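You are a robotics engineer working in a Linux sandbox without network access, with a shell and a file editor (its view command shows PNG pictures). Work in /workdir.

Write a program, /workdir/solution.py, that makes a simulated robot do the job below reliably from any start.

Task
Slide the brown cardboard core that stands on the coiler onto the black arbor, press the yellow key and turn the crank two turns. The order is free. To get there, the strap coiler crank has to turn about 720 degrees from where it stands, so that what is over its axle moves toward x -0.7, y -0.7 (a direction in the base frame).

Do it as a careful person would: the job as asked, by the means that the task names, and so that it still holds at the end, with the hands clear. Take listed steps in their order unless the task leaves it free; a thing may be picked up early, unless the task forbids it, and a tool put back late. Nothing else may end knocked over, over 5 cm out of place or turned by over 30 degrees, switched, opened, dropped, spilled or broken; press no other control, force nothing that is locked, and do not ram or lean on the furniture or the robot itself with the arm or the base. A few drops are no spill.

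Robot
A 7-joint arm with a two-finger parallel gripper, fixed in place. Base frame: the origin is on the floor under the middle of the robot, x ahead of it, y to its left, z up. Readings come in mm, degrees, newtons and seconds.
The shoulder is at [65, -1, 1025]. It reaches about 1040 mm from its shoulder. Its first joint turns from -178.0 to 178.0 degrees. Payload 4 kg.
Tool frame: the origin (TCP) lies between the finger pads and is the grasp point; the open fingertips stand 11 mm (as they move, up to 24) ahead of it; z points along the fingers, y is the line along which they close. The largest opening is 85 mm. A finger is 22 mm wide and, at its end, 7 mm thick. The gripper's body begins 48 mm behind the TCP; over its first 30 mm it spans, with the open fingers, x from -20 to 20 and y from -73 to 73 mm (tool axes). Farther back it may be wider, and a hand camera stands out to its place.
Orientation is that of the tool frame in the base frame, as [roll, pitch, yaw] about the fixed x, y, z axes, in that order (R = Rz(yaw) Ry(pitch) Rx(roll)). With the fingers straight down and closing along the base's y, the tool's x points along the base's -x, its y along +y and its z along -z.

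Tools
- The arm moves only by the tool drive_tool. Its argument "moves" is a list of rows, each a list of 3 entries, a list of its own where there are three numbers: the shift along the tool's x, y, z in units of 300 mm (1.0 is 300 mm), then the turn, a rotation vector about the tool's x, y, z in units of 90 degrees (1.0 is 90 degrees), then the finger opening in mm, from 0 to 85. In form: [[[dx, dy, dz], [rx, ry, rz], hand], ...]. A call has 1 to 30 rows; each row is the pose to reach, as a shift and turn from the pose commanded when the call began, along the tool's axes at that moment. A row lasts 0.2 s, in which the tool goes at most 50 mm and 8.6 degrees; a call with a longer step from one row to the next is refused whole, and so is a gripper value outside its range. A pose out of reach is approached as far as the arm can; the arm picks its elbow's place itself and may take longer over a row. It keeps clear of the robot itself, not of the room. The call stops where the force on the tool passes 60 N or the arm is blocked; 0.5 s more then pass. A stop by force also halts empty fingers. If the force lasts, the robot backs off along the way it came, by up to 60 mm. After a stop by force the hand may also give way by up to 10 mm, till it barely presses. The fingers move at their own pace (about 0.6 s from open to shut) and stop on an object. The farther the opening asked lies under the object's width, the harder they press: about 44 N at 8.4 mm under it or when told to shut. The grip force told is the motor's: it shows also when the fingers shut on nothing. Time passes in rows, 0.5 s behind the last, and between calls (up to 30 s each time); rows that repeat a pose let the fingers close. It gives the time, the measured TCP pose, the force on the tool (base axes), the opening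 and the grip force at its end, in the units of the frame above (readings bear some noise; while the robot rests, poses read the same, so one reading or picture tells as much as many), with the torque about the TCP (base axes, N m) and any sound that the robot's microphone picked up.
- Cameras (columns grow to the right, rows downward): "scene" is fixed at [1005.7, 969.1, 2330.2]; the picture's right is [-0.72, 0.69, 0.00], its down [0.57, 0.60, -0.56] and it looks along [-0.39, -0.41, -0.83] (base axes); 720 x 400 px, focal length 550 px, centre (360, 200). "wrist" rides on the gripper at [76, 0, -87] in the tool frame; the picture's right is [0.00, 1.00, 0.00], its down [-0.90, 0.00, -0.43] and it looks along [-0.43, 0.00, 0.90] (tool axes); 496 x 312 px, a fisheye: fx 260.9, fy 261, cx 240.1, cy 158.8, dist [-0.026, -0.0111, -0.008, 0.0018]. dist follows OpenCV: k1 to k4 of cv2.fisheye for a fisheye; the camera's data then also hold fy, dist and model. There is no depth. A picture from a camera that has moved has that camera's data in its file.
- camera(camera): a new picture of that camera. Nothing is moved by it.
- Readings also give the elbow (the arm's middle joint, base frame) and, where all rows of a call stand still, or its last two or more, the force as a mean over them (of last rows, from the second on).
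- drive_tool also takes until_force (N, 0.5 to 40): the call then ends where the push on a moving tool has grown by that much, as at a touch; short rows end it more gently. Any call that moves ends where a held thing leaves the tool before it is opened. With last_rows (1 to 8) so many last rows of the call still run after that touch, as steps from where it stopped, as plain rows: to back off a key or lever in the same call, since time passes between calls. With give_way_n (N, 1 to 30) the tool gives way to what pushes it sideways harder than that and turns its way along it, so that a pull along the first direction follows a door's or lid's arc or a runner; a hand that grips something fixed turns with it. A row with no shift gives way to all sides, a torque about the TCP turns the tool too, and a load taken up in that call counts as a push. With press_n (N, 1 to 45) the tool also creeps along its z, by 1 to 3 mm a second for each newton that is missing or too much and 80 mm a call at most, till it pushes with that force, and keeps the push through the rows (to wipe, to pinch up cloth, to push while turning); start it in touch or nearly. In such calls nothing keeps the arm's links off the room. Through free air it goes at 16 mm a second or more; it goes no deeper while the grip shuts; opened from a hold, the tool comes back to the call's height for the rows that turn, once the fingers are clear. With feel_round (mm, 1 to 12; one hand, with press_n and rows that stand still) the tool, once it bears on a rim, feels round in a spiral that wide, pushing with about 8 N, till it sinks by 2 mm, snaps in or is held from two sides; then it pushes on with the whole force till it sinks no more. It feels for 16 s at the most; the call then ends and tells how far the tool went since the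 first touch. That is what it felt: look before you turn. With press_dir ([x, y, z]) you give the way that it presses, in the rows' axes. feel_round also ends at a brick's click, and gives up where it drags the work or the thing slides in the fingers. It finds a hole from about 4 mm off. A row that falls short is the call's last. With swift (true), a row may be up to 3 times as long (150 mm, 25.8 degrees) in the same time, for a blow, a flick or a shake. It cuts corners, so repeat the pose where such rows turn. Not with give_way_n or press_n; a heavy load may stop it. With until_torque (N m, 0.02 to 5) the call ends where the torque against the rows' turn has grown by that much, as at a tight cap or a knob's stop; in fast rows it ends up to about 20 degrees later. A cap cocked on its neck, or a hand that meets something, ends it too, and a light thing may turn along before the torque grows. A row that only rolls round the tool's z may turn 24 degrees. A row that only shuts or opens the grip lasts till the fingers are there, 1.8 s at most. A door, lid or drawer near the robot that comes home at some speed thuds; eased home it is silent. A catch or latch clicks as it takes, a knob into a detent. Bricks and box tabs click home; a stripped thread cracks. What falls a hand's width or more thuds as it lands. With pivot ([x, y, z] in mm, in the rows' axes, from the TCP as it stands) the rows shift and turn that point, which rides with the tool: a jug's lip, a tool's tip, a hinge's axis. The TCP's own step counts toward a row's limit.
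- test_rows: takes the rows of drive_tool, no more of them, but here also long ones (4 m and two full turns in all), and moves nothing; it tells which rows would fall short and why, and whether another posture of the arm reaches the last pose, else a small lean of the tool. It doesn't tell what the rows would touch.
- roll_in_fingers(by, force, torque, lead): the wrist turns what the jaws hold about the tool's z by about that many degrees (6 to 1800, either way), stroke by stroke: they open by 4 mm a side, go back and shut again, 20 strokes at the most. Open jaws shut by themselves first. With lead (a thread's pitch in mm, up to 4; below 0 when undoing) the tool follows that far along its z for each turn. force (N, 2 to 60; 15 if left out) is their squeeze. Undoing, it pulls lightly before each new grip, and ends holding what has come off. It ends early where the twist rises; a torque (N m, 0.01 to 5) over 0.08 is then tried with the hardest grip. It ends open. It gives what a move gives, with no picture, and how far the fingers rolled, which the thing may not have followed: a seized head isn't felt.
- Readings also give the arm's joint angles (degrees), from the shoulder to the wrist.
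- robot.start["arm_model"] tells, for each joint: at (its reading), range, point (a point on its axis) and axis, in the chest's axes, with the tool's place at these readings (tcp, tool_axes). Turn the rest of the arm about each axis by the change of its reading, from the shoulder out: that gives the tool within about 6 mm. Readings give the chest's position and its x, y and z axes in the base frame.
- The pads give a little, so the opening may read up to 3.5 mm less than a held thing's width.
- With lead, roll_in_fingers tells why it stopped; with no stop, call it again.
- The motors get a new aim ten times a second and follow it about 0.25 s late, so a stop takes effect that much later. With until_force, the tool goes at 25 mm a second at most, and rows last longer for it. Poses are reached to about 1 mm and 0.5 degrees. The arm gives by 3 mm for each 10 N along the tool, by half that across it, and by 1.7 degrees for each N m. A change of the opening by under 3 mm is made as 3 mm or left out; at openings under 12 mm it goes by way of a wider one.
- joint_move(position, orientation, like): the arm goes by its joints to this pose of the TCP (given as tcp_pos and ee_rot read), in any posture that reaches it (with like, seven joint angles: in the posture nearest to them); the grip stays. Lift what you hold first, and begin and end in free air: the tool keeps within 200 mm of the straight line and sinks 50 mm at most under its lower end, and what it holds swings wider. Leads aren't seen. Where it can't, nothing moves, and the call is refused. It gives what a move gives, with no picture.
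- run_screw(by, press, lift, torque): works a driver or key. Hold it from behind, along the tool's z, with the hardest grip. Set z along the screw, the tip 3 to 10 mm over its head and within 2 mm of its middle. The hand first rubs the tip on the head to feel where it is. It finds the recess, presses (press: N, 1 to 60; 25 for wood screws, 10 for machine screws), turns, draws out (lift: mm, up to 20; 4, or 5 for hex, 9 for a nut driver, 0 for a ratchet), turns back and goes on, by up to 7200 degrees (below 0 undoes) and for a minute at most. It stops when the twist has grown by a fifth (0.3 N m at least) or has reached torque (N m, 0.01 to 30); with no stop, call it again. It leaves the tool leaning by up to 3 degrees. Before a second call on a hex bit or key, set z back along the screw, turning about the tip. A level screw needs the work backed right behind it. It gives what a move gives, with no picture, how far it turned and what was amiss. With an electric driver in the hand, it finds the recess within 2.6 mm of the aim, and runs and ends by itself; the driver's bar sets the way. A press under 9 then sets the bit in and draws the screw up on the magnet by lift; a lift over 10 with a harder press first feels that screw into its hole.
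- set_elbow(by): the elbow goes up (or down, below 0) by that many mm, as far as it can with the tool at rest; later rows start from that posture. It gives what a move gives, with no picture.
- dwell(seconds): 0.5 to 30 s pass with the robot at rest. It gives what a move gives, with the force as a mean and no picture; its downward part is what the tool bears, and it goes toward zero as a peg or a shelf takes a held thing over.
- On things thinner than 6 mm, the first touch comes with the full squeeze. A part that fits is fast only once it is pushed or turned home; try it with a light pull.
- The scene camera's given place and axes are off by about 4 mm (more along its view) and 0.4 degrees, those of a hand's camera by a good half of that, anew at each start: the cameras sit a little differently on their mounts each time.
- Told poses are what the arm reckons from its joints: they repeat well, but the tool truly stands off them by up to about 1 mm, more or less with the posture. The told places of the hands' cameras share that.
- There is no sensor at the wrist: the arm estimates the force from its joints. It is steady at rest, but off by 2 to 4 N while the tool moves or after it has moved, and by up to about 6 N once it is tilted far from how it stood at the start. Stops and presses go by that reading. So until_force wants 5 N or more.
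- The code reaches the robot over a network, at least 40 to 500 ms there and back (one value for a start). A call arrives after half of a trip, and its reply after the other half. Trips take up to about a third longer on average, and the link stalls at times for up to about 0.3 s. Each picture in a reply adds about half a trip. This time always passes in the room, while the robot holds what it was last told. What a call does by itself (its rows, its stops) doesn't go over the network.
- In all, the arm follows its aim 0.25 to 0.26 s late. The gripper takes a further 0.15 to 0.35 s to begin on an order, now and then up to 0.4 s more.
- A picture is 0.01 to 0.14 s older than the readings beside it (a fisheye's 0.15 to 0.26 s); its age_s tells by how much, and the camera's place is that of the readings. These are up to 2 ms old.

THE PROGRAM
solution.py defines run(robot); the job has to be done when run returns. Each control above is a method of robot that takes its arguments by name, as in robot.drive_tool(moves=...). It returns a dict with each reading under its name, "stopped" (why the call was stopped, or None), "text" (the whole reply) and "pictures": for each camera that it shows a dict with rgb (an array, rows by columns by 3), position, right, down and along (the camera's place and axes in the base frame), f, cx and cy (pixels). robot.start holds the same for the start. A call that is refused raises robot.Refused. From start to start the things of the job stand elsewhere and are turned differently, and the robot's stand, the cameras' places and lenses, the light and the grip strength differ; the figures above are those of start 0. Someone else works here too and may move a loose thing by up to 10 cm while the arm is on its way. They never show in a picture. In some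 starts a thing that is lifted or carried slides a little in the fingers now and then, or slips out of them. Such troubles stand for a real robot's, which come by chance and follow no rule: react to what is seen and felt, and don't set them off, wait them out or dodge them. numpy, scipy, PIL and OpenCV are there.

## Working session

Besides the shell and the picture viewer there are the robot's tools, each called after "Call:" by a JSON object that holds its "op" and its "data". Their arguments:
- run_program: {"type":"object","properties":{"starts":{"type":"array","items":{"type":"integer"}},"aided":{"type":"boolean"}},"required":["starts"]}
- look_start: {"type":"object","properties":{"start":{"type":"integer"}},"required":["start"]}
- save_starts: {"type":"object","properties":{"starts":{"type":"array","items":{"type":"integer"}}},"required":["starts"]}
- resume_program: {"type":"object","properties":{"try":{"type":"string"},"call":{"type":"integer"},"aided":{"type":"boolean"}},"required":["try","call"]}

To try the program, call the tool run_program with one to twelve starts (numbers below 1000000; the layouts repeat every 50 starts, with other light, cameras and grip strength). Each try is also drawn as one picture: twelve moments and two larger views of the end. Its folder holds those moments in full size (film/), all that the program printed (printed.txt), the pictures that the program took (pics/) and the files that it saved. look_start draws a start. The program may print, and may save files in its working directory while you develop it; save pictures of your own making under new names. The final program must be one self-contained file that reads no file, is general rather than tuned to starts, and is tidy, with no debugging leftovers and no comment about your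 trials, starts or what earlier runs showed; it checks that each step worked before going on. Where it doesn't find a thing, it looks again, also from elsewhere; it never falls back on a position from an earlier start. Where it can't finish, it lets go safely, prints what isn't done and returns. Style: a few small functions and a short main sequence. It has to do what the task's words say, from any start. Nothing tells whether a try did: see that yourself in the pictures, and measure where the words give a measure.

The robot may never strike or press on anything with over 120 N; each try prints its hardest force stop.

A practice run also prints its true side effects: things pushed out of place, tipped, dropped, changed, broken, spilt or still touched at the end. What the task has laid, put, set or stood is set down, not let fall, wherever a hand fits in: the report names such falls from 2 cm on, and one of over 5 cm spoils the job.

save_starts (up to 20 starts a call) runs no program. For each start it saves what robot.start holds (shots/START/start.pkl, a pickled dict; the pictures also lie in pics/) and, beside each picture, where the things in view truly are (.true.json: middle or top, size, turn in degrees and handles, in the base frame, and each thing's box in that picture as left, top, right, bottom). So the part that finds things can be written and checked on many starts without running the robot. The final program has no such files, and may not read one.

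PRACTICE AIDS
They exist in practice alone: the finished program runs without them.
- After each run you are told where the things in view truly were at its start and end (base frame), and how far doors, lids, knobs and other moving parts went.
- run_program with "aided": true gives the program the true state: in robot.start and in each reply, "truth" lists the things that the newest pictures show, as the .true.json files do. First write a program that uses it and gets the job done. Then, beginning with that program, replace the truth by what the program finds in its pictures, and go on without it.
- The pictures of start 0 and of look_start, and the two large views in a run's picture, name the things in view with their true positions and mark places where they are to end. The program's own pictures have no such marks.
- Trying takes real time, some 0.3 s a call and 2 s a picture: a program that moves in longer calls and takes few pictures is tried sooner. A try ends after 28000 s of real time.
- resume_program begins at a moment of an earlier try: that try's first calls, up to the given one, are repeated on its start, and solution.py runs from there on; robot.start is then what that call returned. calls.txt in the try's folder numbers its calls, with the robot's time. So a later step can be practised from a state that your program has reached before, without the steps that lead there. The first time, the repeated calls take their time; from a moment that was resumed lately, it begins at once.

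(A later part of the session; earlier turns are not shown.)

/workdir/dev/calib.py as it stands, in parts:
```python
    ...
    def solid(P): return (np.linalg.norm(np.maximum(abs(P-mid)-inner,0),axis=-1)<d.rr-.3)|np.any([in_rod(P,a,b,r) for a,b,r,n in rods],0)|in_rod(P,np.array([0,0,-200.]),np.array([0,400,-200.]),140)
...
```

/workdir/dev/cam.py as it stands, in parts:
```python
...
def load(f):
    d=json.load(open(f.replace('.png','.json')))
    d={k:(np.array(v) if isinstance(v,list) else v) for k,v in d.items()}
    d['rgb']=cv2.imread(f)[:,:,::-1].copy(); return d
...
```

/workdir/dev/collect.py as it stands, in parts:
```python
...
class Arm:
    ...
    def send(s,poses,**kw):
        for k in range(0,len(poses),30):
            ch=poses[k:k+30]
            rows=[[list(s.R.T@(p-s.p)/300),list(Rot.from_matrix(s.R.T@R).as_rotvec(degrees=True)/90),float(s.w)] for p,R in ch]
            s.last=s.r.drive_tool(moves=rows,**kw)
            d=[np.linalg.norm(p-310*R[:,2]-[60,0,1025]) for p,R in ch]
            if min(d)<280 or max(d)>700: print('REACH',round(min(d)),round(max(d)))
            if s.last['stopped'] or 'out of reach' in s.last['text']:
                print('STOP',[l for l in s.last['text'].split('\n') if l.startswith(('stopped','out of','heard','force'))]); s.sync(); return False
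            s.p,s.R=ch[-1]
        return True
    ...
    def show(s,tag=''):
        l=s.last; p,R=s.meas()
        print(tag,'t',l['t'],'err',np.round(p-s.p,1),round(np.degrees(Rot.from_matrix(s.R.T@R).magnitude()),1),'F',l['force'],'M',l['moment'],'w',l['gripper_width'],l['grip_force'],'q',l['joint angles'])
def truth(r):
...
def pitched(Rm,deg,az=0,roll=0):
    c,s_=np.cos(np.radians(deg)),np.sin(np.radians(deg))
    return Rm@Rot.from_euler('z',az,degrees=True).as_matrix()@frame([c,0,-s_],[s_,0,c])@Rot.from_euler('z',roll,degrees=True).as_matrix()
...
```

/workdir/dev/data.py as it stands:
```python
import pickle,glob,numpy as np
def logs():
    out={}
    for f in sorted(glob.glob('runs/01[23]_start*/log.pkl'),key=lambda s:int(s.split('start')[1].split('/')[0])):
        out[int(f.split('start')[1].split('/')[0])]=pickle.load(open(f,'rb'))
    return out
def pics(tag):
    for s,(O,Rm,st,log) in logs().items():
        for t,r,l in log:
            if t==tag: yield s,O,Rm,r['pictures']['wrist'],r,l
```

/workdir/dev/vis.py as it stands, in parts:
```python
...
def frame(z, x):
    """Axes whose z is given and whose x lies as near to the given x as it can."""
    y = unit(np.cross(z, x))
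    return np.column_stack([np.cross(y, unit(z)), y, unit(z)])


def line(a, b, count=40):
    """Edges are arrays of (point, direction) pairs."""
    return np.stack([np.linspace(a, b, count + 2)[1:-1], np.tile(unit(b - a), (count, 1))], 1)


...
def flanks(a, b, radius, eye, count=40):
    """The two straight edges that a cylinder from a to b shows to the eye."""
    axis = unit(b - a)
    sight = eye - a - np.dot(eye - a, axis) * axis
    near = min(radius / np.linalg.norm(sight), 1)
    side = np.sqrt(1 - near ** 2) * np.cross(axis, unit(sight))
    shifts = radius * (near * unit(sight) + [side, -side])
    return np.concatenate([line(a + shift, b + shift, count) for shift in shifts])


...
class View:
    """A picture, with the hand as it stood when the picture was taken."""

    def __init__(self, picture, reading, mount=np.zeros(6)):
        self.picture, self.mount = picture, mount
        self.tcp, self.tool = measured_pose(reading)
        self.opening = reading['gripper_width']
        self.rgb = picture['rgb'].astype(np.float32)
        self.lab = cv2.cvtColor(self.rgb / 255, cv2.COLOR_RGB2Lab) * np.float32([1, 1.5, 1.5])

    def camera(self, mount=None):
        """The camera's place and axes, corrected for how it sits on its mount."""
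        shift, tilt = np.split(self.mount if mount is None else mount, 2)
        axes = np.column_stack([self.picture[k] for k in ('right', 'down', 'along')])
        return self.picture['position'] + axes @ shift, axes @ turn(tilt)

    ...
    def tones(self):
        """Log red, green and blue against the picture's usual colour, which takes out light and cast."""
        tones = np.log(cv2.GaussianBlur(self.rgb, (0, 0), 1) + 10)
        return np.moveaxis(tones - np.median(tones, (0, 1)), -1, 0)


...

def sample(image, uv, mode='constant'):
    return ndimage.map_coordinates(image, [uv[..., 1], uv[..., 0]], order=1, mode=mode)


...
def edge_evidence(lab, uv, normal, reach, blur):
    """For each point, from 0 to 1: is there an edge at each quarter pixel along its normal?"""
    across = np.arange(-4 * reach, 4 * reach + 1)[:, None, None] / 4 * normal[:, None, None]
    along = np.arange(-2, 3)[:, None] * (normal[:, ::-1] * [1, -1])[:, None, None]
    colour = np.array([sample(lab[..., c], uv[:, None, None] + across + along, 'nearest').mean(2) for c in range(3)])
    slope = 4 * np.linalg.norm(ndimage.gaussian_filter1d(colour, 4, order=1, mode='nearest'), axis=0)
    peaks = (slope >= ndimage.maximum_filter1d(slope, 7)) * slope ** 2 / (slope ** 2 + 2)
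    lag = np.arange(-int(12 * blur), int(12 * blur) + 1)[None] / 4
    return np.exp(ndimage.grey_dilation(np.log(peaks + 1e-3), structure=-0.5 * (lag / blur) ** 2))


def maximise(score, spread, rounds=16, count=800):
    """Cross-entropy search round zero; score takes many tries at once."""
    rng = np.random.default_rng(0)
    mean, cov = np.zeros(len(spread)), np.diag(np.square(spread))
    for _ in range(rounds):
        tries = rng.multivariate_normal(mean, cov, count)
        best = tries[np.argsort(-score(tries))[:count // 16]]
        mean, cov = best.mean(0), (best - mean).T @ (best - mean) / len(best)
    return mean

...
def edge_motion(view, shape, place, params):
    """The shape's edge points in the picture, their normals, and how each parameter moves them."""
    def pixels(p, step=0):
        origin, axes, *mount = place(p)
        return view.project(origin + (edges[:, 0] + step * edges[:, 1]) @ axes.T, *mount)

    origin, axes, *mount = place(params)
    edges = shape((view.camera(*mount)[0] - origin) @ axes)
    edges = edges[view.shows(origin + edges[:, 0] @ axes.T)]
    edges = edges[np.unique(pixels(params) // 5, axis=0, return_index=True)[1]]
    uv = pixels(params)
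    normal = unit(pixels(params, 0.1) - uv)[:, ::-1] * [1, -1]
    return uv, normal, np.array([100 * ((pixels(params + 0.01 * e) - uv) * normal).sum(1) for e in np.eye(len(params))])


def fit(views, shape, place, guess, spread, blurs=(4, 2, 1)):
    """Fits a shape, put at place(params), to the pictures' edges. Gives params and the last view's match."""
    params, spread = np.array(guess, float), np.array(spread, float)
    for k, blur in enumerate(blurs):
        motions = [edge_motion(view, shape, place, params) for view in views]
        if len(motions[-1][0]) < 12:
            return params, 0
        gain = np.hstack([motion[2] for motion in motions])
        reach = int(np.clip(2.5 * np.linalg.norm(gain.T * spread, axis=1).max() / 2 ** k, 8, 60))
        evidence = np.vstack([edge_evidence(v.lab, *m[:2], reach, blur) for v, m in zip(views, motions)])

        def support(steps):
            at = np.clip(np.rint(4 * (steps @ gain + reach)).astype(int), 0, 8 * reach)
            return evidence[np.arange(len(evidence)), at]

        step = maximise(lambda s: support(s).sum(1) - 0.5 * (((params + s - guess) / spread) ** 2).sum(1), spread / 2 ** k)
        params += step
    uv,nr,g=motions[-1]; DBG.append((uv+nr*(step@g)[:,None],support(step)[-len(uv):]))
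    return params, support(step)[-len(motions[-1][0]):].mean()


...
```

View /workdir/pics/g.png

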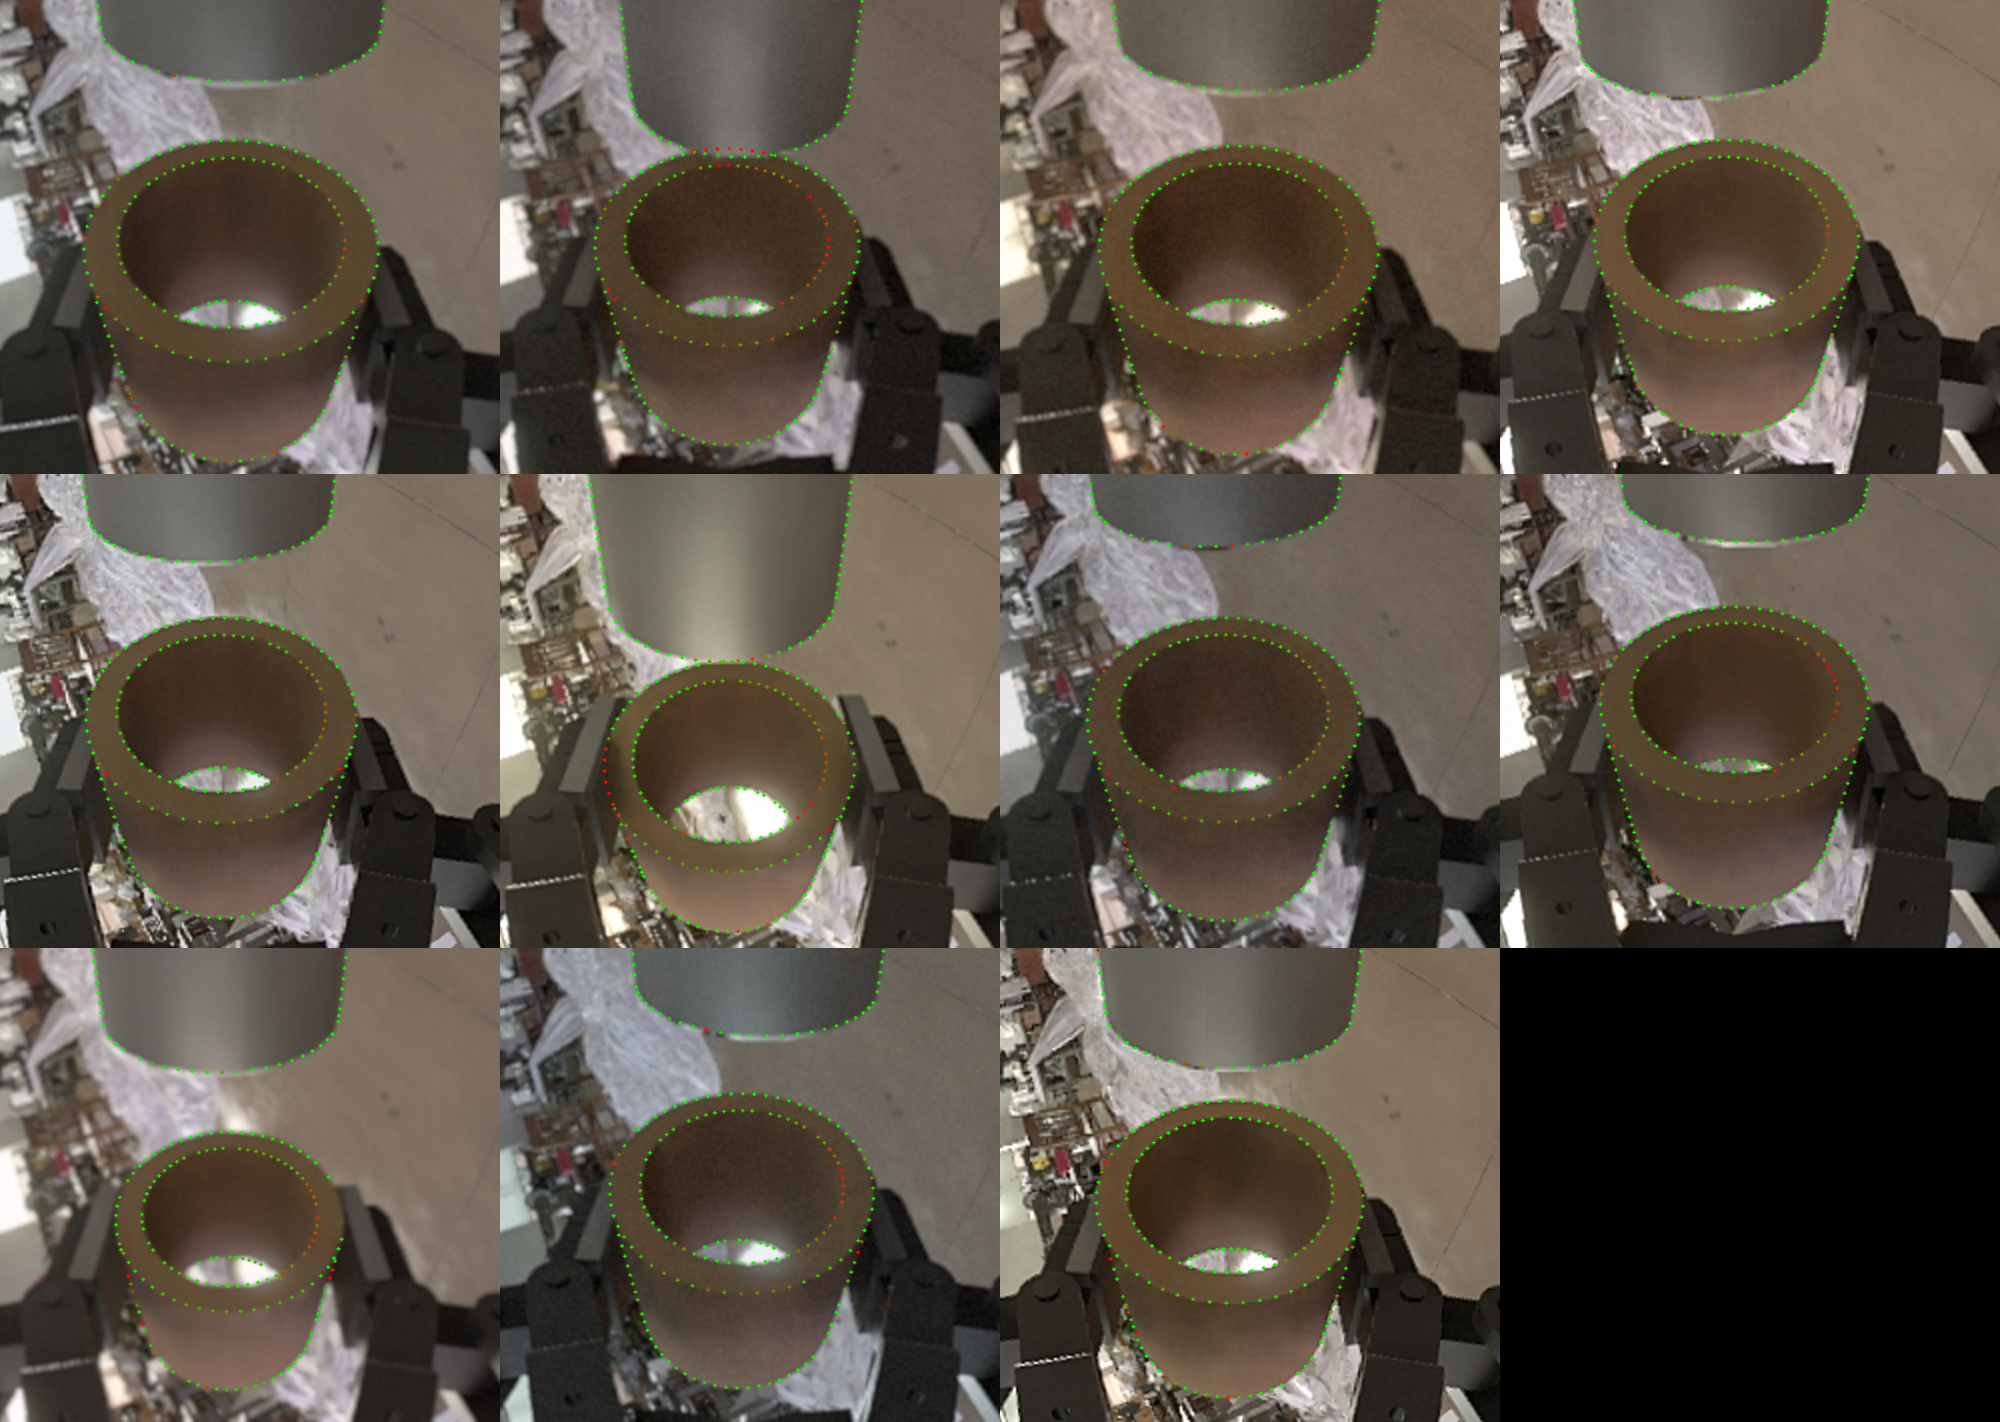

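```bash
cd /workdir; cat > solution.py <<'E'
"""Puts the cardboard core on the coiler's arbor, presses the yellow key and turns the crank twice.

Things are found by fitting their shapes to the edges in the hand camera's pictures.
"""
import cv2
import numpy as np
from scipy import ndimage
from scipy.spatial.transform import Rotation

X, Y, Z = np.eye(3)

# The coiler's shape (mm). Its frame has the origin on the axle at the crank's end of the head,
# x from the key's face to the back, y along the axle toward the arbor and z up.
AXLE_HEIGHT = 840
HEAD_MIDDLE, HEAD_HALF, HEAD_ROUND = 167 * Y, np.array([70, 165, 70]), 12
KEY, TAPE_ROLL = np.array([-83, 232, -15]), np.array([250, 162, 50])
LABELS = [(-70.5, 25.5, 118, -43.5, 0.5), (-72, 197.5, 268.5, 20, 47.5), (-70.5, 214, 250.5, -44.5, -32.5)]
COLLAR, ARBOR, KEY_CAP = (332 * Y, 371 * Y, 33), (371 * Y, 560 * Y, 17), (KEY + 13 * X, KEY, 10.5)
HANDLE, HANDLE_GRIP = (np.array([0, -32, -95]), np.array([0, -118, -95]), 12), np.array([0, -88, -95])
CORE_OUTER, CORE_INNER, CORE_HALF = 25.9, 19.9, 25
CORE_READY, CORE_SEAT = 622, 478  # y of the core's middle before the arbor's tip, and on the arbor

OPEN, CORE_GRIP, HANDLE_OPEN = 85, 48, 48  # a harder grip would squash the core's bore
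LEAN = 15  # degrees by which the fingers lean out of the core's cross-section
GOOD_MATCH = 0.55
MOUNT_SPREAD = [2, 2, 4, 0.2, 0.2, 0.2]  # mm and degrees that the hand camera may sit off its given place

# Joints 2 to 7 of the postures with the wrist bent down, bent up, and bent sideways.
WRIST_DOWN, WRIST_UP, WRIST_ASIDE = [10, 0, 90, 0, 50, 0], [30, 0, 110, 60, -50, -20], [30, 0, 100, -80, 50, 50]


class Failed(Exception):
    """A step can't be finished."""


# ---------------------------------------------------------------- shapes

def unit(v):
    return v / np.linalg.norm(v, axis=-1, keepdims=True)


def turn(axis, degrees=1):
    return Rotation.from_rotvec(np.multiply(axis, degrees), degrees=True).as_matrix()


def swing(a, b):
    """The shortest turn from direction a to direction b."""
    return Rotation.align_vectors(b, a)[0].as_matrix()


def line(a, b, count):
    """Edges are arrays of (point, direction) pairs."""
    return np.stack([np.linspace(a, b, count + 2)[1:-1], np.tile(unit(b - a), (count, 1))], 1)


def rim(centre, axis, radius, count=60):
    u = unit(np.cross(axis, [0.3, 0.5, 0.8]))
    angles = np.linspace(0, 2 * np.pi, count, endpoint=False)[:, None]
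    out = np.cos(angles) * u + np.sin(angles) * np.cross(axis, u)
    return np.stack([centre + radius * out, np.cross(axis, out)], 1)


def flanks(a, b, radius, eye, count):
    """The two straight edges that a cylinder from a to b shows to the eye."""
    axis = unit(b - a)
    sight = eye - a - np.dot(eye - a, axis) * axis
    near = min(radius / np.linalg.norm(sight), 1)
    side = np.sqrt(1 - near ** 2) * np.cross(axis, unit(sight))
    shifts = radius * (near * unit(sight) + [side, -side])
    return np.concatenate([line(a + shift, b + shift, count) for shift in shifts])


def rod_edges(a, b, radius, eye, count=40):
    return np.concatenate([flanks(a, b, radius, eye, count), rim(b, unit(b - a), radius)])


def in_rod(points, a, b, outer, inner=-1):
    along = (points - (a + b) / 2) @ unit(b - a)
    radial = np.linalg.norm(np.cross(points - a, unit(b - a)), axis=-1)
    return (abs(along) < np.linalg.norm(b - a) / 2 - 0.1) & (radial < outer - 0.1) & (radial > inner + 0.1)


def in_coiler(points):
    beyond = np.maximum(abs(points - HEAD_MIDDLE) - HEAD_HALF + HEAD_ROUND, 0)
    in_head = np.linalg.norm(beyond, axis=-1) < HEAD_ROUND - 0.1
    return in_head | np.any([in_rod(points, *rod) for rod in (COLLAR, ARBOR, KEY_CAP)], 0)


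def in_sight(points, eye, solid):
    steps = np.linspace(0, 1, 60)[:, None] ** 2
    return ~solid(points[:, None] + steps * (eye - points)[:, None]).any(1)


def coiler_edges(eye):
    edges = [rod_edges(*rod, eye) for rod in (COLLAR, ARBOR, KEY_CAP)]
    corners = HEAD_MIDDLE + (HEAD_HALF - HEAD_ROUND) * [[1, 1, 1], [1, -1, 1], [-1, -1, 1], [-1, 1, 1]]
    for a, b in zip(corners, np.roll(corners, 1, 0)):
        edges += [flanks(a, b, HEAD_ROUND, eye, 60), flanks(a, a * [1, 1, -1], HEAD_ROUND, eye, 20)]
    for x, y0, y1, z0, z1 in LABELS if eye[0] < -110 else []:
        corners = np.array([[x, y0, z0], [x, y1, z0], [x, y1, z1], [x, y0, z1]])
        edges += [line(a, b, 12) for a, b in zip(corners, np.roll(corners, 1, 0))]
    edges = np.concatenate(edges)
    return edges[in_sight(edges[:, 0], eye, in_coiler)]


def arbor_edges(eye):
    edges = rod_edges(*ARBOR, eye, 120)
    return edges[in_sight(edges[:, 0], eye, in_coiler)]


def handle_edges(eye):
    edges = rod_edges(*HANDLE, eye)
    return edges[in_sight(edges[:, 0], eye, lambda points: in_rod(points, *HANDLE))]


def core_edges(eye):
    """The core's frame has the origin in its middle and z along its bore."""
    ends = CORE_HALF * Z, -CORE_HALF * Z
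    rims = [rim(end, Z, radius) for end in ends for radius in (CORE_OUTER, CORE_INNER)]
    edges = np.concatenate(rims + [flanks(*ends, CORE_OUTER, eye, 12)])
    return edges[in_sight(edges[:, 0], eye, lambda points: in_rod(points, *ends, CORE_OUTER, CORE_INNER))]


# ---------------------------------------------------------------- pictures

def measured_pose(reading):
    return np.array(reading['tcp_pos']), Rotation.from_euler('xyz', reading['ee_rot'], degrees=True).as_matrix()


class View:
    """A picture, with the hand as it stood when the picture was taken."""

    def __init__(self, picture, reading, mount=np.zeros(6)):
        self.picture, self.mount = picture, mount
        self.tcp, self.tool = measured_pose(reading)
        self.opening = reading['gripper_width']
        self.rgb = picture['rgb'].astype(np.float32)
        self.lab = cv2.cvtColor(self.rgb / 255, cv2.COLOR_RGB2Lab) * np.float32([1, 1.5, 1.5])

    def camera(self, mount=None):
        """The camera's place and axes, corrected for how it sits on its mount."""
        shift, tilt = np.split(self.mount if mount is None else mount, 2)
        axes = np.column_stack([self.picture[k] for k in ('right', 'down', 'along')])
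        return self.picture['position'] + axes @ shift, axes @ turn(tilt)

    def project(self, points, mount=None):
        lens, (eye, axes) = self.picture, self.camera(mount)
        q = (points - eye) @ axes
        if 'dist' in lens:
            r = np.hypot(q[..., :1], q[..., 1:2]) + 1e-9
            angle = np.minimum(np.arctan2(r, q[..., 2:]), 1.4)
            scale = angle * np.polyval([*lens['dist'][::-1], 1], angle ** 2) / r
        else:
            scale = 1 / np.maximum(q[..., 2:], 1)
        return q[..., :2] * scale * [lens['f'], lens.get('fy', lens['f'])] + [lens['cx'], lens['cy']]

    def in_fingers(self, points):
        x, y, z = np.moveaxis((points - self.tcp) @ self.tool, -1, 0)
        beside = abs(y) - self.opening / 2
        return (abs(x) < 14) & (beside > 1) & (beside < np.clip(15 - z, 12, 70)) & (z < 26 - self.opening / 7)

    def shows(self, points):
        uv = self.project(points)
        inside = ((uv > 4) & (uv < np.subtract(self.rgb.shape[1::-1], 5))).all(1)
        return inside & in_sight(points, self.camera()[0], self.in_fingers)

    def tones(self):
        """Log red, green and blue against the picture's usual colour, which takes out light and cast."""
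        tones = np.log(cv2.GaussianBlur(self.rgb, (0, 0), 1) + 10)
        return np.moveaxis(tones - np.median(tones, (0, 1)), -1, 0)


def sample(image, uv, mode='constant'):
    return ndimage.map_coordinates(image, [uv[..., 1], uv[..., 0]], order=1, mode=mode)


def ramp(value, low, high):
    return np.clip((value - low) / (high - low), 0, 1)


def edge_evidence(lab, uv, normal, reach, blur):
    """For each point, from 0 to 1: is there an edge at each quarter pixel along its normal?"""
    across = np.arange(-4 * reach, 4 * reach + 1)[:, None, None] / 4 * normal[:, None, None]
    along = np.arange(-2, 3)[:, None] * (normal[:, ::-1] * [1, -1])[:, None, None]
    strips = uv[:, None, None] + across + along
    colour = np.array([sample(lab[..., c], strips, 'nearest').mean(2) for c in range(3)])
    slope = 4 * np.linalg.norm(ndimage.gaussian_filter1d(colour, 4, order=1, mode='nearest'), axis=0)
    peaks = (slope >= ndimage.maximum_filter1d(slope, 7)) * slope ** 2 / (slope ** 2 + 2)
    lag = np.arange(-int(12 * blur), int(12 * blur) + 1)[None] / 4
    return np.exp(ndimage.grey_dilation(np.log(peaks + 1e-3), structure=-0.5 * (lag / blur) ** 2))


def edge_motion(view, shape, place, params):
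    """The shape's edge points in the picture, their normals, and how each parameter moves them."""
    def pixels(p, step=0):
        origin, axes, *mount = place(p)
        return view.project(origin + (edges[:, 0] + step * edges[:, 1]) @ axes.T, *mount)

    origin, axes, *mount = place(params)
    edges = shape((view.camera(*mount)[0] - origin) @ axes)
    edges = edges[view.shows(origin + edges[:, 0] @ axes.T)]
    edges = edges[np.unique(pixels(params) // 5, axis=0, return_index=True)[1]]
    uv = pixels(params)
    normal = unit(pixels(params, 0.1) - uv)[:, ::-1] * [1, -1]
    gain = [100 * ((pixels(params + 0.01 * e) - uv) * normal).sum(1) for e in np.eye(len(params))]
    return uv, normal, np.array(gain)


def maximise(score, spread, rounds=16, count=800):
    """Cross-entropy search round zero; score takes many tries at once."""
    rng = np.random.default_rng(0)
    mean, cov = np.zeros(len(spread)), np.diag(np.square(spread))
    for _ in range(rounds):
        tries = rng.multivariate_normal(mean, cov, count)
        best = tries[np.argsort(-score(tries))[:count // 16]]
        mean, cov = best.mean(0), (best - mean).T @ (best - mean) / len(best)
    return mean


def fit(views, shape, place, guess, spread, blurs=(5, 3, 1.5, 1)):
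    """Fits a shape, put at place(params), to the pictures' edges. Gives params and the last view's match."""
    def support(steps):
        at = np.clip(np.rint(4 * (steps @ gain + reach)).astype(int), 0, 8 * reach)
        return evidence[np.arange(len(evidence)), at]

    def score(steps):
        return support(steps).sum(1) - 0.5 * (((params + steps - guess) / spread) ** 2).sum(1)

    params, spread = np.array(guess, float), np.array(spread, float)
    for k, blur in enumerate(blurs):
        motions = [edge_motion(view, shape, place, params) for view in views]
        seen = len(motions[-1][0])
        if seen < 12:
            return params, 0
        gain = np.hstack([motion[2] for motion in motions])
        reach = int(np.clip(2.5 * np.linalg.norm(gain.T * spread, axis=1).max() / 2 ** k, 8, 60))
        evidence = np.vstack([edge_evidence(v.lab, *m[:2], reach, blur) for v, m in zip(views, motions)])
        step = maximise(score, spread / 2 ** k)
        params += step
    print('   fit', shape.__name__, np.round(params - guess, 1), round(support(step)[-seen:].mean(), 2))  #DBG
    return params, support(step)[-seen:].mean()


# ---------------------------------------------------------------- finding things

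class Coiler:
    """Where the coiler stands and how the hand camera sits, from all good views so far."""

    def __init__(self, views):
        self.views = views[-1:]
        self.keep(np.r_[self.rough_pose(views), np.zeros(6)])

    @staticmethod
    def place(params):
        """params: x and y of the head's middle, its yaw, then the errors of the camera's mount."""
        axes = turn(Z, params[2])
        return np.array([*params[:2], AXLE_HEIGHT]) - axes @ HEAD_MIDDLE, axes, params[3:]

    @staticmethod
    def rough_pose(views):
        """x, y and yaw from colours alone: the navy head and drum, the orange tape roll, the yellow key."""
        def score(poses):
            middles, axes = np.insert(poses[:, :2], 2, AXLE_HEIGHT, 1)[:, None], turn(Z, -poses[:, 2:])
            return sum(weight * sample(image, view.project(middles + (points - HEAD_MIDDLE) @ axes)).mean(1)
                       for view, image, points, weight in clues)

        head = np.mgrid[-60:61:120, 15:320:76, -50:61:110].reshape(3, -1).T
        body = np.vstack([head] + [rim(np.array([0, y, -190]), Y, 100, 6)[:, 0] for y in (30, 200, 370)])
        clues = []
        for view in views:
            r, g, b = view.tones()
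            yellow = ndimage.maximum_filter(ramp(g - b, 0.35, 0.6) * ramp(r - g, 0.3, 0.2), 9)
            clues += [(view, ramp(b - r, 0.1, 0.35), body, 1),
                      (view, ramp(r - g, 0.3, 0.5), rim(TAPE_ROLL, Z, 70, 8)[:, 0], 0.4),
                      (view, cv2.GaussianBlur(yellow, (0, 0), 5), KEY[None], 0.3)]
        poses = np.mgrid[-200:1100:50, -1000:1000:50, 0:360:15].reshape(3, -1).T
        best = poses[np.argmax(score(poses))]
        return best + maximise(lambda steps: score(best + steps), [40, 40, 12], 8, 400)

    def keep(self, params):
        self.params = params
        self.origin, self.axes, self.mount = self.place(params)

    def refine(self, view, wide=False):
        """Takes in one more view, if the coiler's outline is found in it."""
        views, pose = self.views + [view], self.params[:3]
        if wide:
            pose, _ = fit(views, coiler_edges, lambda p: self.place(p)[:2], pose, [20, 20, 6])
        params, match = fit(views, coiler_edges, self.place, np.r_[pose, np.zeros(6)], [5, 5, 1] + MOUNT_SPREAD)
        if match > GOOD_MATCH:
            self.views = views
            self.keep(params)
        print('coiler', np.round(self.origin, 1), np.round(self.params[2:], 2))  #DBG
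        return match > GOOD_MATCH

    def at(self, *point):
        return self.origin + self.axes @ np.hstack(point)

    def hand(self, pitch, heading=0, roll=0):
        """Tool axes for fingers pitched down and turned from the coiler's x; the camera is on top at roll 0."""
        return self.axes @ turn(Z, heading) @ turn(Y, 90 + pitch) @ turn(Z, 180 + roll)


def find_core(view, spots, axes, spread):
    """The core's middle near the brownest of these spots, if its outline is there."""
    r, g, b = view.tones()
    brown = ramp(r - b, 0.05, 0.25) * ramp(r - g, 0.45, 0.3)
    wall = np.vstack([rim(h * Z, Z, 23, 12)[:, 0] for h in (-22, 0, 25)]) @ axes.T
    score = sample(brown, view.project(spots[:, None] + wall)).mean(1)
    for _ in range(3):
        spot = spots[np.argmax(score)]
        centre, match = fit([view], core_edges, lambda p: (p, axes), spot, spread)
        if match > GOOD_MATCH:
            return centre
        score[np.linalg.norm(spots - spot, axis=1) < 25] = 0
    return None


def core_on_top(view, coiler):
    spots = np.mgrid[-66:67:3, 4:331:3, 95:96].reshape(3, -1).T
    return find_core(view, coiler.origin + spots @ coiler.axes.T, np.eye(3), [5, 5, 2])


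def core_on_arbor(view, coiler):
    """How far along the axle the core's middle hangs, or None."""
    spots = np.array([coiler.at(0, y, -3) for y in range(396, 566, 3)])
    centre = find_core(view, spots, coiler.axes @ turn(X, 90), [3, 3, 3])
    return None if centre is None else (centre - coiler.origin) @ coiler.axes[:, 1]


def core_in_hand(view):
    """The held core's middle and the direction of its bore, wherever it has slid to between the pads."""
    def place(p):
        return view.tcp + view.tool @ p[:3], view.tool @ turn(Z, p[4]) @ turn(Y, 90 + LEAN + p[3])

    for guess in ([0, 0, 0, 0, 0], [-14, 0, 8, 0, 0], [0, 0, 14, 0, 0], [12, 0, 0, 0, 0]):
        params, match = fit([view], core_edges, place, guess, [7, 2, 7, 5, 1])
        if match > GOOD_MATCH:
            return place(params)[0], place(params)[1][:, 2]
    return None


def arbor_from_near(view, coiler):
    """The arbor's frame as this very picture shows it, so that the camera's errors cancel against the core's."""
    def place(p):
        axes = coiler.axes @ turn([p[3], 0, p[4]])
        return coiler.at(ARBOR[1] + p[:3]) - axes @ ARBOR[1], axes

    params, match = fit([view], arbor_edges, place, np.zeros(5), [3, 3, 3, 0.3, 0.3])
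    return place(params) if match > GOOD_MATCH else None


def crank_angle(view, coiler):
    """Degrees from the handle hanging straight down, counted the way that the crank is to turn."""
    def place(p):
        return coiler.at(p[1:]), coiler.axes @ turn(Y, -p[0])

    r, g, _ = view.tones()
    angles, handle = np.arange(0, 360, 3), line(*HANDLE[:2], 12)[:, 0]
    points = coiler.origin + handle @ turn(Y, angles[:, None]) @ coiler.axes.T
    score = sample(ramp(r - g, 0.03, 0.2) * ramp(r - g, 0.55, 0.4), view.project(points)).mean(1)
    for _ in range(3):
        angle = angles[np.argmax(score)]
        params, match = fit([view], handle_edges, place, [angle, 0, 0, 0], [6, 1, 2, 1])
        if match > GOOD_MATCH:
            return params[0]
        score[abs(wrap(angles - angle)) < 15] = 0
    return None


def wrap(degrees):
    return (degrees + 180) % 360 - 180


# ---------------------------------------------------------------- the arm

class Arm:
    """Moves the tool to poses in the base frame, and keeps the pose last commanded."""

    def __init__(self, robot):
        self.robot, self.opening = robot, OPEN
        self.take(robot.start)

    def take(self, reply):
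        self.reply = reply
        self.p, self.R = measured_pose(reply)

    def follow(self, poses, **limits):
        """True if the tool came through all poses without a stop."""
        for k in range(0, len(poses), 30):
            part = poses[k:k + 30]
            rows = [[(self.R.T @ (p - self.p) / 300).tolist(),
                     (Rotation.from_matrix(self.R.T @ R).as_rotvec(degrees=True) / 90).tolist(),
                     self.opening] for p, R in part]
            self.take(self.robot.drive_tool(moves=rows, **limits))
            if self.reply['stopped'] or 'out of reach' in self.reply['text']:
                print('STOP', [l for l in self.reply['text'].split('\n') if l.startswith(('stopped', 'out of', 'heard', 'force'))])  #DBG
                return False
            self.p, self.R = part[-1]
        return True

    def go(self, p, R=None, step=40, **limits):
        """Along a straight line, with one more row to settle."""
        rotation = Rotation.from_matrix(self.R.T @ (self.R if R is None else R)).as_rotvec(degrees=True)
        count = int(max(np.linalg.norm(p - self.p) / step, np.linalg.norm(rotation) / 8)) + 1
        shares = np.minimum(np.arange(1, count + 2) / count, 1)
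        return self.follow([(self.p + s * (p - self.p), self.R @ turn(rotation, s)) for s in shares], **limits)

    def travel(self, *poses):
        """Through free air, where nothing should stop the tool."""
        for pose in poses:
            if not self.go(*pose):
                raise Failed(self.reply['stopped'] or 'a pose is out of reach')

    def grip(self, opening):
        self.opening = opening
        self.follow([(self.p, self.R)])
        return self.reply['gripper_width']

    def change_posture(self, p, R, posture):
        """Goes by the joints; where that is refused, from a little higher or nearer."""
        wrist = p - 310 * R[:, 2]
        like = [np.degrees(np.arctan2(wrist[1], wrist[0] - 60)), *posture]
        orientation = Rotation.from_matrix(R).as_euler('xyz', degrees=True).tolist()
        for detour in (0 * Z, 50 * Z, 50 * Z - 80 * unit(p * [1, 1, 0]), 120 * Z):
            try:
                self.take(self.robot.joint_move(position=(p + detour).tolist(), orientation=orientation, like=like))
                return self.travel((p, R))
            except self.robot.Refused as why:
                print('REFUSED', why)  #DBG
                self.go(self.p + 25 * Z - 25 * unit(self.p * [1, 1, 0]))
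        raise Failed('the arm finds no way to its next posture')

    def look(self, mount=np.zeros(6), camera='wrist'):
        self.follow([(self.p, self.R)])
        print('look', self.reply['t'], self.reply['gripper_width'], np.round(self.reply['joint angles']))  #DBG
        return View(self.robot.camera(camera=camera)['pictures'][camera], self.reply, mount)

    def holds_core(self):
        return self.opening == CORE_GRIP and self.reply['gripper_width'] > CORE_GRIP + 1.2


# ---------------------------------------------------------------- the steps

def find_coiler(arm):
    start = arm.robot.start
    views = [View(start['pictures'][camera], start) for camera in ('scene', 'wrist')]
    for heading in (45, -90, 135, 0):
        coiler = Coiler(views)
        try:
            arm.change_posture(coiler.at(-100, 220, 260), coiler.hand(65), WRIST_DOWN)
            if coiler.refine(arm.look(), wide=True):
                return coiler
        except Failed:
            pass
        arm.go(arm.p + 40 * Z, turn(Z, heading) @ arm.R)
        views = [arm.look(camera=camera) for camera in ('scene', 'wrist')]
    raise Failed('the coiler is not to be seen')


def search_core(arm, coiler):
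    for x, y, heading in ((-150, 30, 35), (-130, 130, 35), (-110, -30, 50)):
        arm.travel((coiler.at(x, y, 250), coiler.hand(25, heading)))
        centre = core_on_top(arm.look(coiler.mount), coiler)
        if centre is not None:
            return centre
    raise Failed('the core is not to be seen on the coiler')


def pick_core(arm, coiler):
    """Takes the core from the side, after a last look from close by."""
    hand = coiler.hand(LEAN, 35)
    centre = search_core(arm, coiler)
    for _ in range(4):
        arm.travel((centre + 55 * Z - 50 * hand[:, 2], hand))
        expected, centre = centre, core_on_top(arm.look(coiler.mount), coiler)
        if centre is None:
            return False
        if np.linalg.norm(centre - expected) < 12:
            break
    print('core', np.round(centre, 1))  #DBG
    if arm.go(centre + Z + 2 * hand[:, 2], step=15, until_force=8):
        arm.grip(CORE_GRIP)
        if arm.holds_core() and arm.go(arm.p + 35 * Z, step=20) and arm.holds_core():
            return True
    arm.grip(OPEN)
    arm.travel((arm.p + 60 * Z - 30 * hand[:, 2],))
    return False


def threading_hand(coiler):
    """Tool axes that lay the held core along the arbor, with the camera looking from the arbor's root."""
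    return coiler.hand(28, 0, 90) @ turn(Y, -LEAN)


def thread_core(arm, coiler):
    """Lines the bore up with the arbor by eye and pushes the core on; backs off where it meets the tip."""
    axle = coiler.axes[:, 1]
    for _ in range(10):
        if not arm.holds_core():
            return False
        view = arm.look(coiler.mount)
        core, arbor = core_in_hand(view), arbor_from_near(view, coiler)
        if core is None or arbor is None:
            arm.go(arm.p + 4 * axle + 3 * Z)
            continue
        (centre, bore), (origin, axes) = core, arbor
        righting, goal = swing(bore, -axes[:, 1]), origin + CORE_READY * axes[:, 1]
        off = np.linalg.norm(np.cross(goal - centre, axle)) + 40 * np.linalg.norm(np.cross(bore, axes[:, 1]))
        print('off', round(off, 2), np.round(axes.T @ (centre - origin), 1))  #DBG
        arm.go(goal + righting @ (view.tcp - centre) + arm.p - view.tcp, righting @ arm.R, step=15, until_force=8)
        if off < 1.5:
            ready = arm.p, arm.R
            if arm.go(arm.p + (CORE_SEAT - CORE_READY) * axle, step=10, until_force=8):
                return arm.holds_core()
            if (arm.p - ready[0]) @ axle < CORE_SEAT - CORE_READY + 20 or not arm.holds_core():
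                return arm.holds_core()
            arm.go(*ready, step=10)
    return False


def mount_core(arm, coiler):
    arm.change_posture(coiler.at(-150, 30, 250), coiler.hand(25, 35), WRIST_UP)
    coiler.refine(arm.look())
    hand = threading_hand(coiler)
    for _ in range(5):
        if not pick_core(arm, coiler):
            continue
        route = [(coiler.at(-20, 420, 140), arm.R), (coiler.at(-50, 625, 60), hand), (coiler.at(0, 625, 0), hand)]
        if all(arm.go(*pose) for pose in route) and thread_core(arm, coiler):
            arm.grip(OPEN)
            arm.travel((arm.p - 90 * coiler.hand(28)[:, 2], None, 25))
            print('on arbor', core_on_arbor(arm.look(coiler.mount), coiler))
            arm.travel((coiler.at(-80, 450, 230),))
            return
        if arm.holds_core():
            raise SystemExit('holding')
        arm.grip(OPEN)
        arm.travel((arm.p + Z * (coiler.at(0, 0, 230) - arm.p)[2],))
    raise Failed('the core could not be put on')


def press_key(arm, coiler):
    """Presses with the shut fingertips until the key clicks."""
    hand, inward = coiler.hand(10, 40, 90), coiler.axes[:, 0]
    tip = hand @ [11, 0, 24]
    beside = coiler.at(-170, 60, 60), coiler.hand(25, 40, 90)
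    arm.opening = 0
    arm.travel(beside)
    for force in (35, 40, 40):
        arm.travel((coiler.at(KEY) - 30 * inward - tip, hand))
        coiler.refine(arm.look())
        before = coiler.at(KEY) - 30 * inward - tip
        arm.go(before + 52 * inward, step=4, until_force=force)
        clicked = 'click' in arm.reply['text']
        print('key', clicked, np.round(coiler.axes.T @ (arm.p + tip - coiler.origin), 1))  #DBG
        arm.travel((before, hand))
        if clicked:
            break
    arm.travel(beside)
    if not clicked:
        raise Failed('the key did not click')


def crank_pose(coiler, angle, pitch, back=0):
    hand = coiler.hand(pitch, 0, 90) @ turn(Y, -5)
    return coiler.at(turn(Y, -angle) @ HANDLE_GRIP) - back * hand[:, 2], hand


def look_at_crank(arm, coiler):
    for pitch, back in ((45, 140), (30, 150), (55, 170)):
        hand = crank_pose(coiler, 0, pitch)[1]
        arm.travel((coiler.at(0, -110, 0) - back * hand[:, 2], hand))
        view = arm.look(coiler.mount)
        angle = crank_angle(view, coiler)
        if angle is not None:
            return angle
    raise Failed("the crank's handle is not to be seen")


def crank_strokes(arm, coiler, angle, goal):
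    """Turns in strokes, the hand rolling with the handle, while all goes well. Gives the angle reached."""
    arm.opening = HANDLE_OPEN
    arm.travel(crank_pose(coiler, angle, 45, back=70))
    going = arm.go(*crank_pose(coiler, angle, 45), step=15, until_force=15)
    while going and goal - angle > 3 and 18 < arm.grip(0) < 28:
        stroke = (goal - angle) / np.ceil((goal - angle) / 47)
        going = arm.follow([crank_pose(coiler, angle + s, 45 - s) for s in np.linspace(0, stroke, 8)[1:]])
        print('  stroke', round(angle), arm.reply['gripper_width'], np.round(np.linalg.norm(arm.reply['force'])), end=';')  #DBG
        x, _, z = (measured_pose(arm.reply)[0] - coiler.origin) @ coiler.axes
        angle += wrap(np.degrees(np.arctan2(x, -z)) - angle)
        arm.grip(HANDLE_OPEN)
        if going and goal - angle > 3:
            going = arm.go(*crank_pose(coiler, angle, 45))
    arm.grip(HANDLE_OPEN)
    arm.travel((arm.p - 70 * arm.R[:, 2], None, 25))
    return angle


def turn_crank(arm, coiler):
    arm.opening = OPEN
    angle = look_at_crank(arm, coiler)
    goal = angle + 720
    for _ in range(6):
        reached = crank_strokes(arm, coiler, angle, goal)
        arm.opening = OPEN
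        angle = reached + wrap(look_at_crank(arm, coiler) - reached)
        print('crank', goal - 720, reached, angle)  #DBG
        if goal - angle < 8:
            return
    raise Failed(f'{goal - angle:.0f} degrees are missing')


def run(robot):
    arm = Arm(robot)
    coiler = find_coiler(arm)
    try:
        mount_core(arm, coiler)
    except Failed as why:
        print('Not done: core', why)
    arm.change_posture(coiler.at(-140, 40, 230), coiler.hand(45, 30, 90), WRIST_ASIDE)
    press_key(arm, coiler)
    turn_crank(arm, coiler)
    arm.travel((coiler.at(-170, -120, 190),))
E
python3 - <<'E'
import sys; sys.path.insert(0,'dev'); sys.path.insert(0,'.')
import solution as S, base, numpy as np
c=S.Coiler.__new__(S.Coiler); c.keep(np.array([500,300,45,0,0,0,0,0,0.]))
Rm=c.axes
print(abs(c.hand(25,35,90)-base.pitched(Rm,25,35,90)).max(),abs(c.hand(65)-base.pitched(Rm,65)).max())
ph=np.radians(15); e=np.radians(28); d=Rm@[np.cos(e),0,-np.sin(e)]; a=Rm[:,1]
print(abs(S.threading_hand(c)-base.frame(d*np.cos(ph)+a*np.sin(ph),-a)).max())
print(S.swing(np.array([1.,0,0]),np.array([.99,.1,0]))@[1,0,0])
from data import *
import pickle
F=pickle.load(open('dev/fits.pkl','rb'))
import io,contextlib
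for s,(O,Rm,st,log) in logs().items():
    c.keep(F[s][0]); out=[]
    for t,r,l in log:
        v=S.View(r['pictures']['wrist'],l,c.mount); T={x['name']:x for x in r['truth']}
        f=io.StringIO()
        with contextlib.redirect_stdout(f):
            if t=='crank': out.append(('crank',np.round(S.crank_angle(v,c),1)))
            if t=='back': out.append(('back',S.core_on_arbor(v,c),(Rm.T@(T['card core']['centre']-O))[1].round()))
            if t in('over','pre'): out.append((t,np.round(np.linalg.norm(S.core_on_top(v,c)-T['card core']['centre']),1)))
        if f.getvalue(): out.append([x.split()[-1] for x in f.getvalue().strip().split('\n')])
    print(s,*[' '.join(str(y) for y in x) for x in out],sep=' | ')
E
```

```text
1.1102230246251565e-16 2.220446049250313e-16
2.220446049250313e-16
[0.99493719 0.10049871 0.        ]
0 | over 0.5 | 0.79 | pre 2.1 | 0.82 | back 470.9547803837998 472.0 | 0.72 | crank 358.7 | 0.82
4 | over 1.5 | 0.72 | pre 3.5 | 0.77 | back 469.2989199570724 471.0 | 0.67 | crank 358.7 | 0.8
9 | over 0.9 | 0.74 | pre 3.0 | 0.78 | back 471.57392034516164 472.0 | 0.73 | crank 358.7 | 0.79
11 | over 1.5 | 0.83 | pre 3.5 | 0.85 | back 470.8692252260762 472.0 | 0.75 | crank 358.9 | 0.84
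12 | over 1.5 | 0.86 | pre 3.1 | 0.88 | back 471.18176659269693 472.0 | 0.76 | crank 358.5 | 0.86
14 | over 2.2 | 0.83 | pre 2.3 | 0.87 | back 470.75580927949517 472.0 | 0.74 | crank 358.3 | 0.85
18 | over 2.0 | 0.84 | pre 2.4 | 0.84 | back 469.2276356572117 472.0 | 0.78 | crank 359.6 | 0.81
21 | over 1.3 | 0.86 | pre 3.0 | 0.88 | back 468.20950045342653 472.0 | 0.72 | crank 359.7 | 0.81
25 | over 1.3 | 0.69 | pre 2.3 | 0.78 | back 471.8640875869435 472.0 | 0.73 | crank 359.2 | 0.8
36 | over 1.0 | 0.79 | pre 1.9 | 0.84 | back 471.2177388350439 472.0 | 0.71 | crank 358.8 | 0.84
47 | over 0.6 | 0.82
55 | over 1.2 | 0.85 | pre 1.8 | 0.86 | back 472.1265324163216 472.0 | 0.75 | crank 359.1 | 0.88
```

Call:
{"op": "run_program", "data": {"starts": [47]}}

```text
start 47: the program ran to its end; ended at 229 s after 122 calls; force stops 0; side effects: none; picture: runs/014_start47/film.png
truly, at the start (base frame, mm): card core middle [733.0, 15.0, 935.0], turned 173.0 degrees; coiler arbor end top [690.0, 190.0, 857.0], turned 180.0 degrees; strap coiler zero key middle [613.0, -50.0, 825.0], slid to -0.0 (shut 0.0, open 5.0)
truly, at the end (base frame, mm): card core middle [690.0, 201.0, 837.0], turned 180.0 degrees; coiler arbor end top [690.0, 190.0, 857.0], turned 180.0 degrees; strap coiler zero key middle [613.0, -50.0, 825.0], slid to -0.0 (shut 0.0, open 5.0); strap coiler crank middle [688.0, -324.0, 792.0], turned to 717.5 degrees (shut 0.0, open 360.0)
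truly, parts that move: strap coiler zero key slides from 0 (shut) to 5 (open) mm: -0 at the start, -0 to 5 on the way, -0 at the end; strap coiler arbor turns from 0 (shut) to 360 (open) degrees: 0 at the start, 0 to 0 on the way, -0 at the end; strap coiler roll turntable turns from 0 (shut) to 360 (open) degrees: -0 at the start, -0 to 576.5 on the way, 576.5 at the end; strap coiler crank turns from 0 (shut) to 360 (open) degrees: 0 at the start, -0.4 to 717.5 on the way, 717.5 at the end
look 11.8 85.2 [-21.  14. -13.  87.  -2.  56.  13.]
   fit coiler_edges [-1.   1.5 -2.6] 0.65
   fit coiler_edges [ 1.3 -0.3 -0.1  0.9 -0.5 -1.7  0.1  0.  -0. ] 0.69
coiler [ 690.9 -283.1  840. ] [ 0.35  0.91 -0.53 -1.69  0.09  0.02 -0.02]
look 24.8 85.2 [-43.  32.  25.  91. 105. -92. -56.]
   fit coiler_edges [-1.1  0.6  0.1  1.5  0.2 -0.6  0.2  0.  -0.1] 0.77
coiler [ 689.9 -282.5  840. ] [ 0.41  1.48  0.24 -0.55  0.17  0.04 -0.15]
look 27.2 85.2 [-43.  32.  25.  91. 105. -92. -56.]
   fit core_edges [0.1 1.2 0.2] 0.63
look 30.8 85.2 [-18.  39.  11. 110.  71. -68. -33.]
   fit core_edges [-10.6   0.8  -0.6] 0.89
look 33.2 85.2 [-28.  39.  13. 110.  80. -76. -33.]
   fit core_edges [ 1.   1.2 -0.5] 0.85
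core [683.3 -55.3 934.5]
look 47.6 50.4 [ 18.  58. -27. 106. -30. -53. -65.]
   fit core_edges [-4.7  2.4  0.4  0.5 -0. ] 0.81
   fit arbor_edges [ 1.9  2.8  0.7 -0.  -0. ] 0.88
off 5.08 [ -3.7 626.4  -2.8]
look 49.9 50.4 [ 17.  57. -27. 106. -28. -52. -65.]
   fit core_edges [-4.7  2.1  0.1  0.5  0.1] 0.82
   fit arbor_edges [ 2.1  2.5  0.9  0.  -0.1] 0.89
off 0.34 [ 1.000e-01  6.223e+02 -2.000e-01]
look 61.7 84.8 [ -1.  47. -30. 132. -13. -61. -74.]
   fit core_edges [ 1.7 -1.   0.5] 0.72
on arbor 484.9714858961275
look 77.8 0.0 [-41.  66.   5. 118. -97.  85.  94.]
   fit coiler_edges [ 0.5  0.6 -0.3  1.  -1.  -1.8  0.1  0.2  0.1] 0.78
coiler [ 689.7 -281.9  840. ] [ 0.15  1.04 -1.02 -1.76  0.06  0.15  0.11]
STOP ['force: [-7.4, -1.0, 3.1]', 'heard: click', "stopped in row 15: the force on the tool changed by as much as was asked; the commanded pose now lies on the row's line, as far along as the tool got"]
key True [-77.  231.5 -14.8]
look 88.0 84.8 [-36.  44.  31.  85. -78.  62.  14.]
   fit handle_edges [4.3 0.1 2.7 0.3] 0.82
  stroke 358 23.6 10.0;  stroke 401 23.2 7.0;  stroke 446 23.2 8.0;  stroke 489 23.2 7.0;  stroke 533 23.2 6.0;  stroke 577 23.2 8.0;  stroke 621 23.2 6.0;  stroke 665 23.2 6.0;  stroke 710 22.8 5.0;  stroke 753 22.8 10.0;  stroke 799 22.8 6.0;  stroke 844 22.8 9.0;  stroke 889 22.8 7.0;  stroke 925 22.0 8.0;  stroke 961 22.4 4.0;  stroke 1000 23.2 5.0;  stroke 1039 23.6 7.0;look 227.6 85.2 [-44.  42.  17.  85. -70.  54.  11.]
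   fit handle_edges [4.7 0.1 2.3 0.1] 0.82
crank 358.335630907688 1077.7759555815603 1075.7150569181968
```

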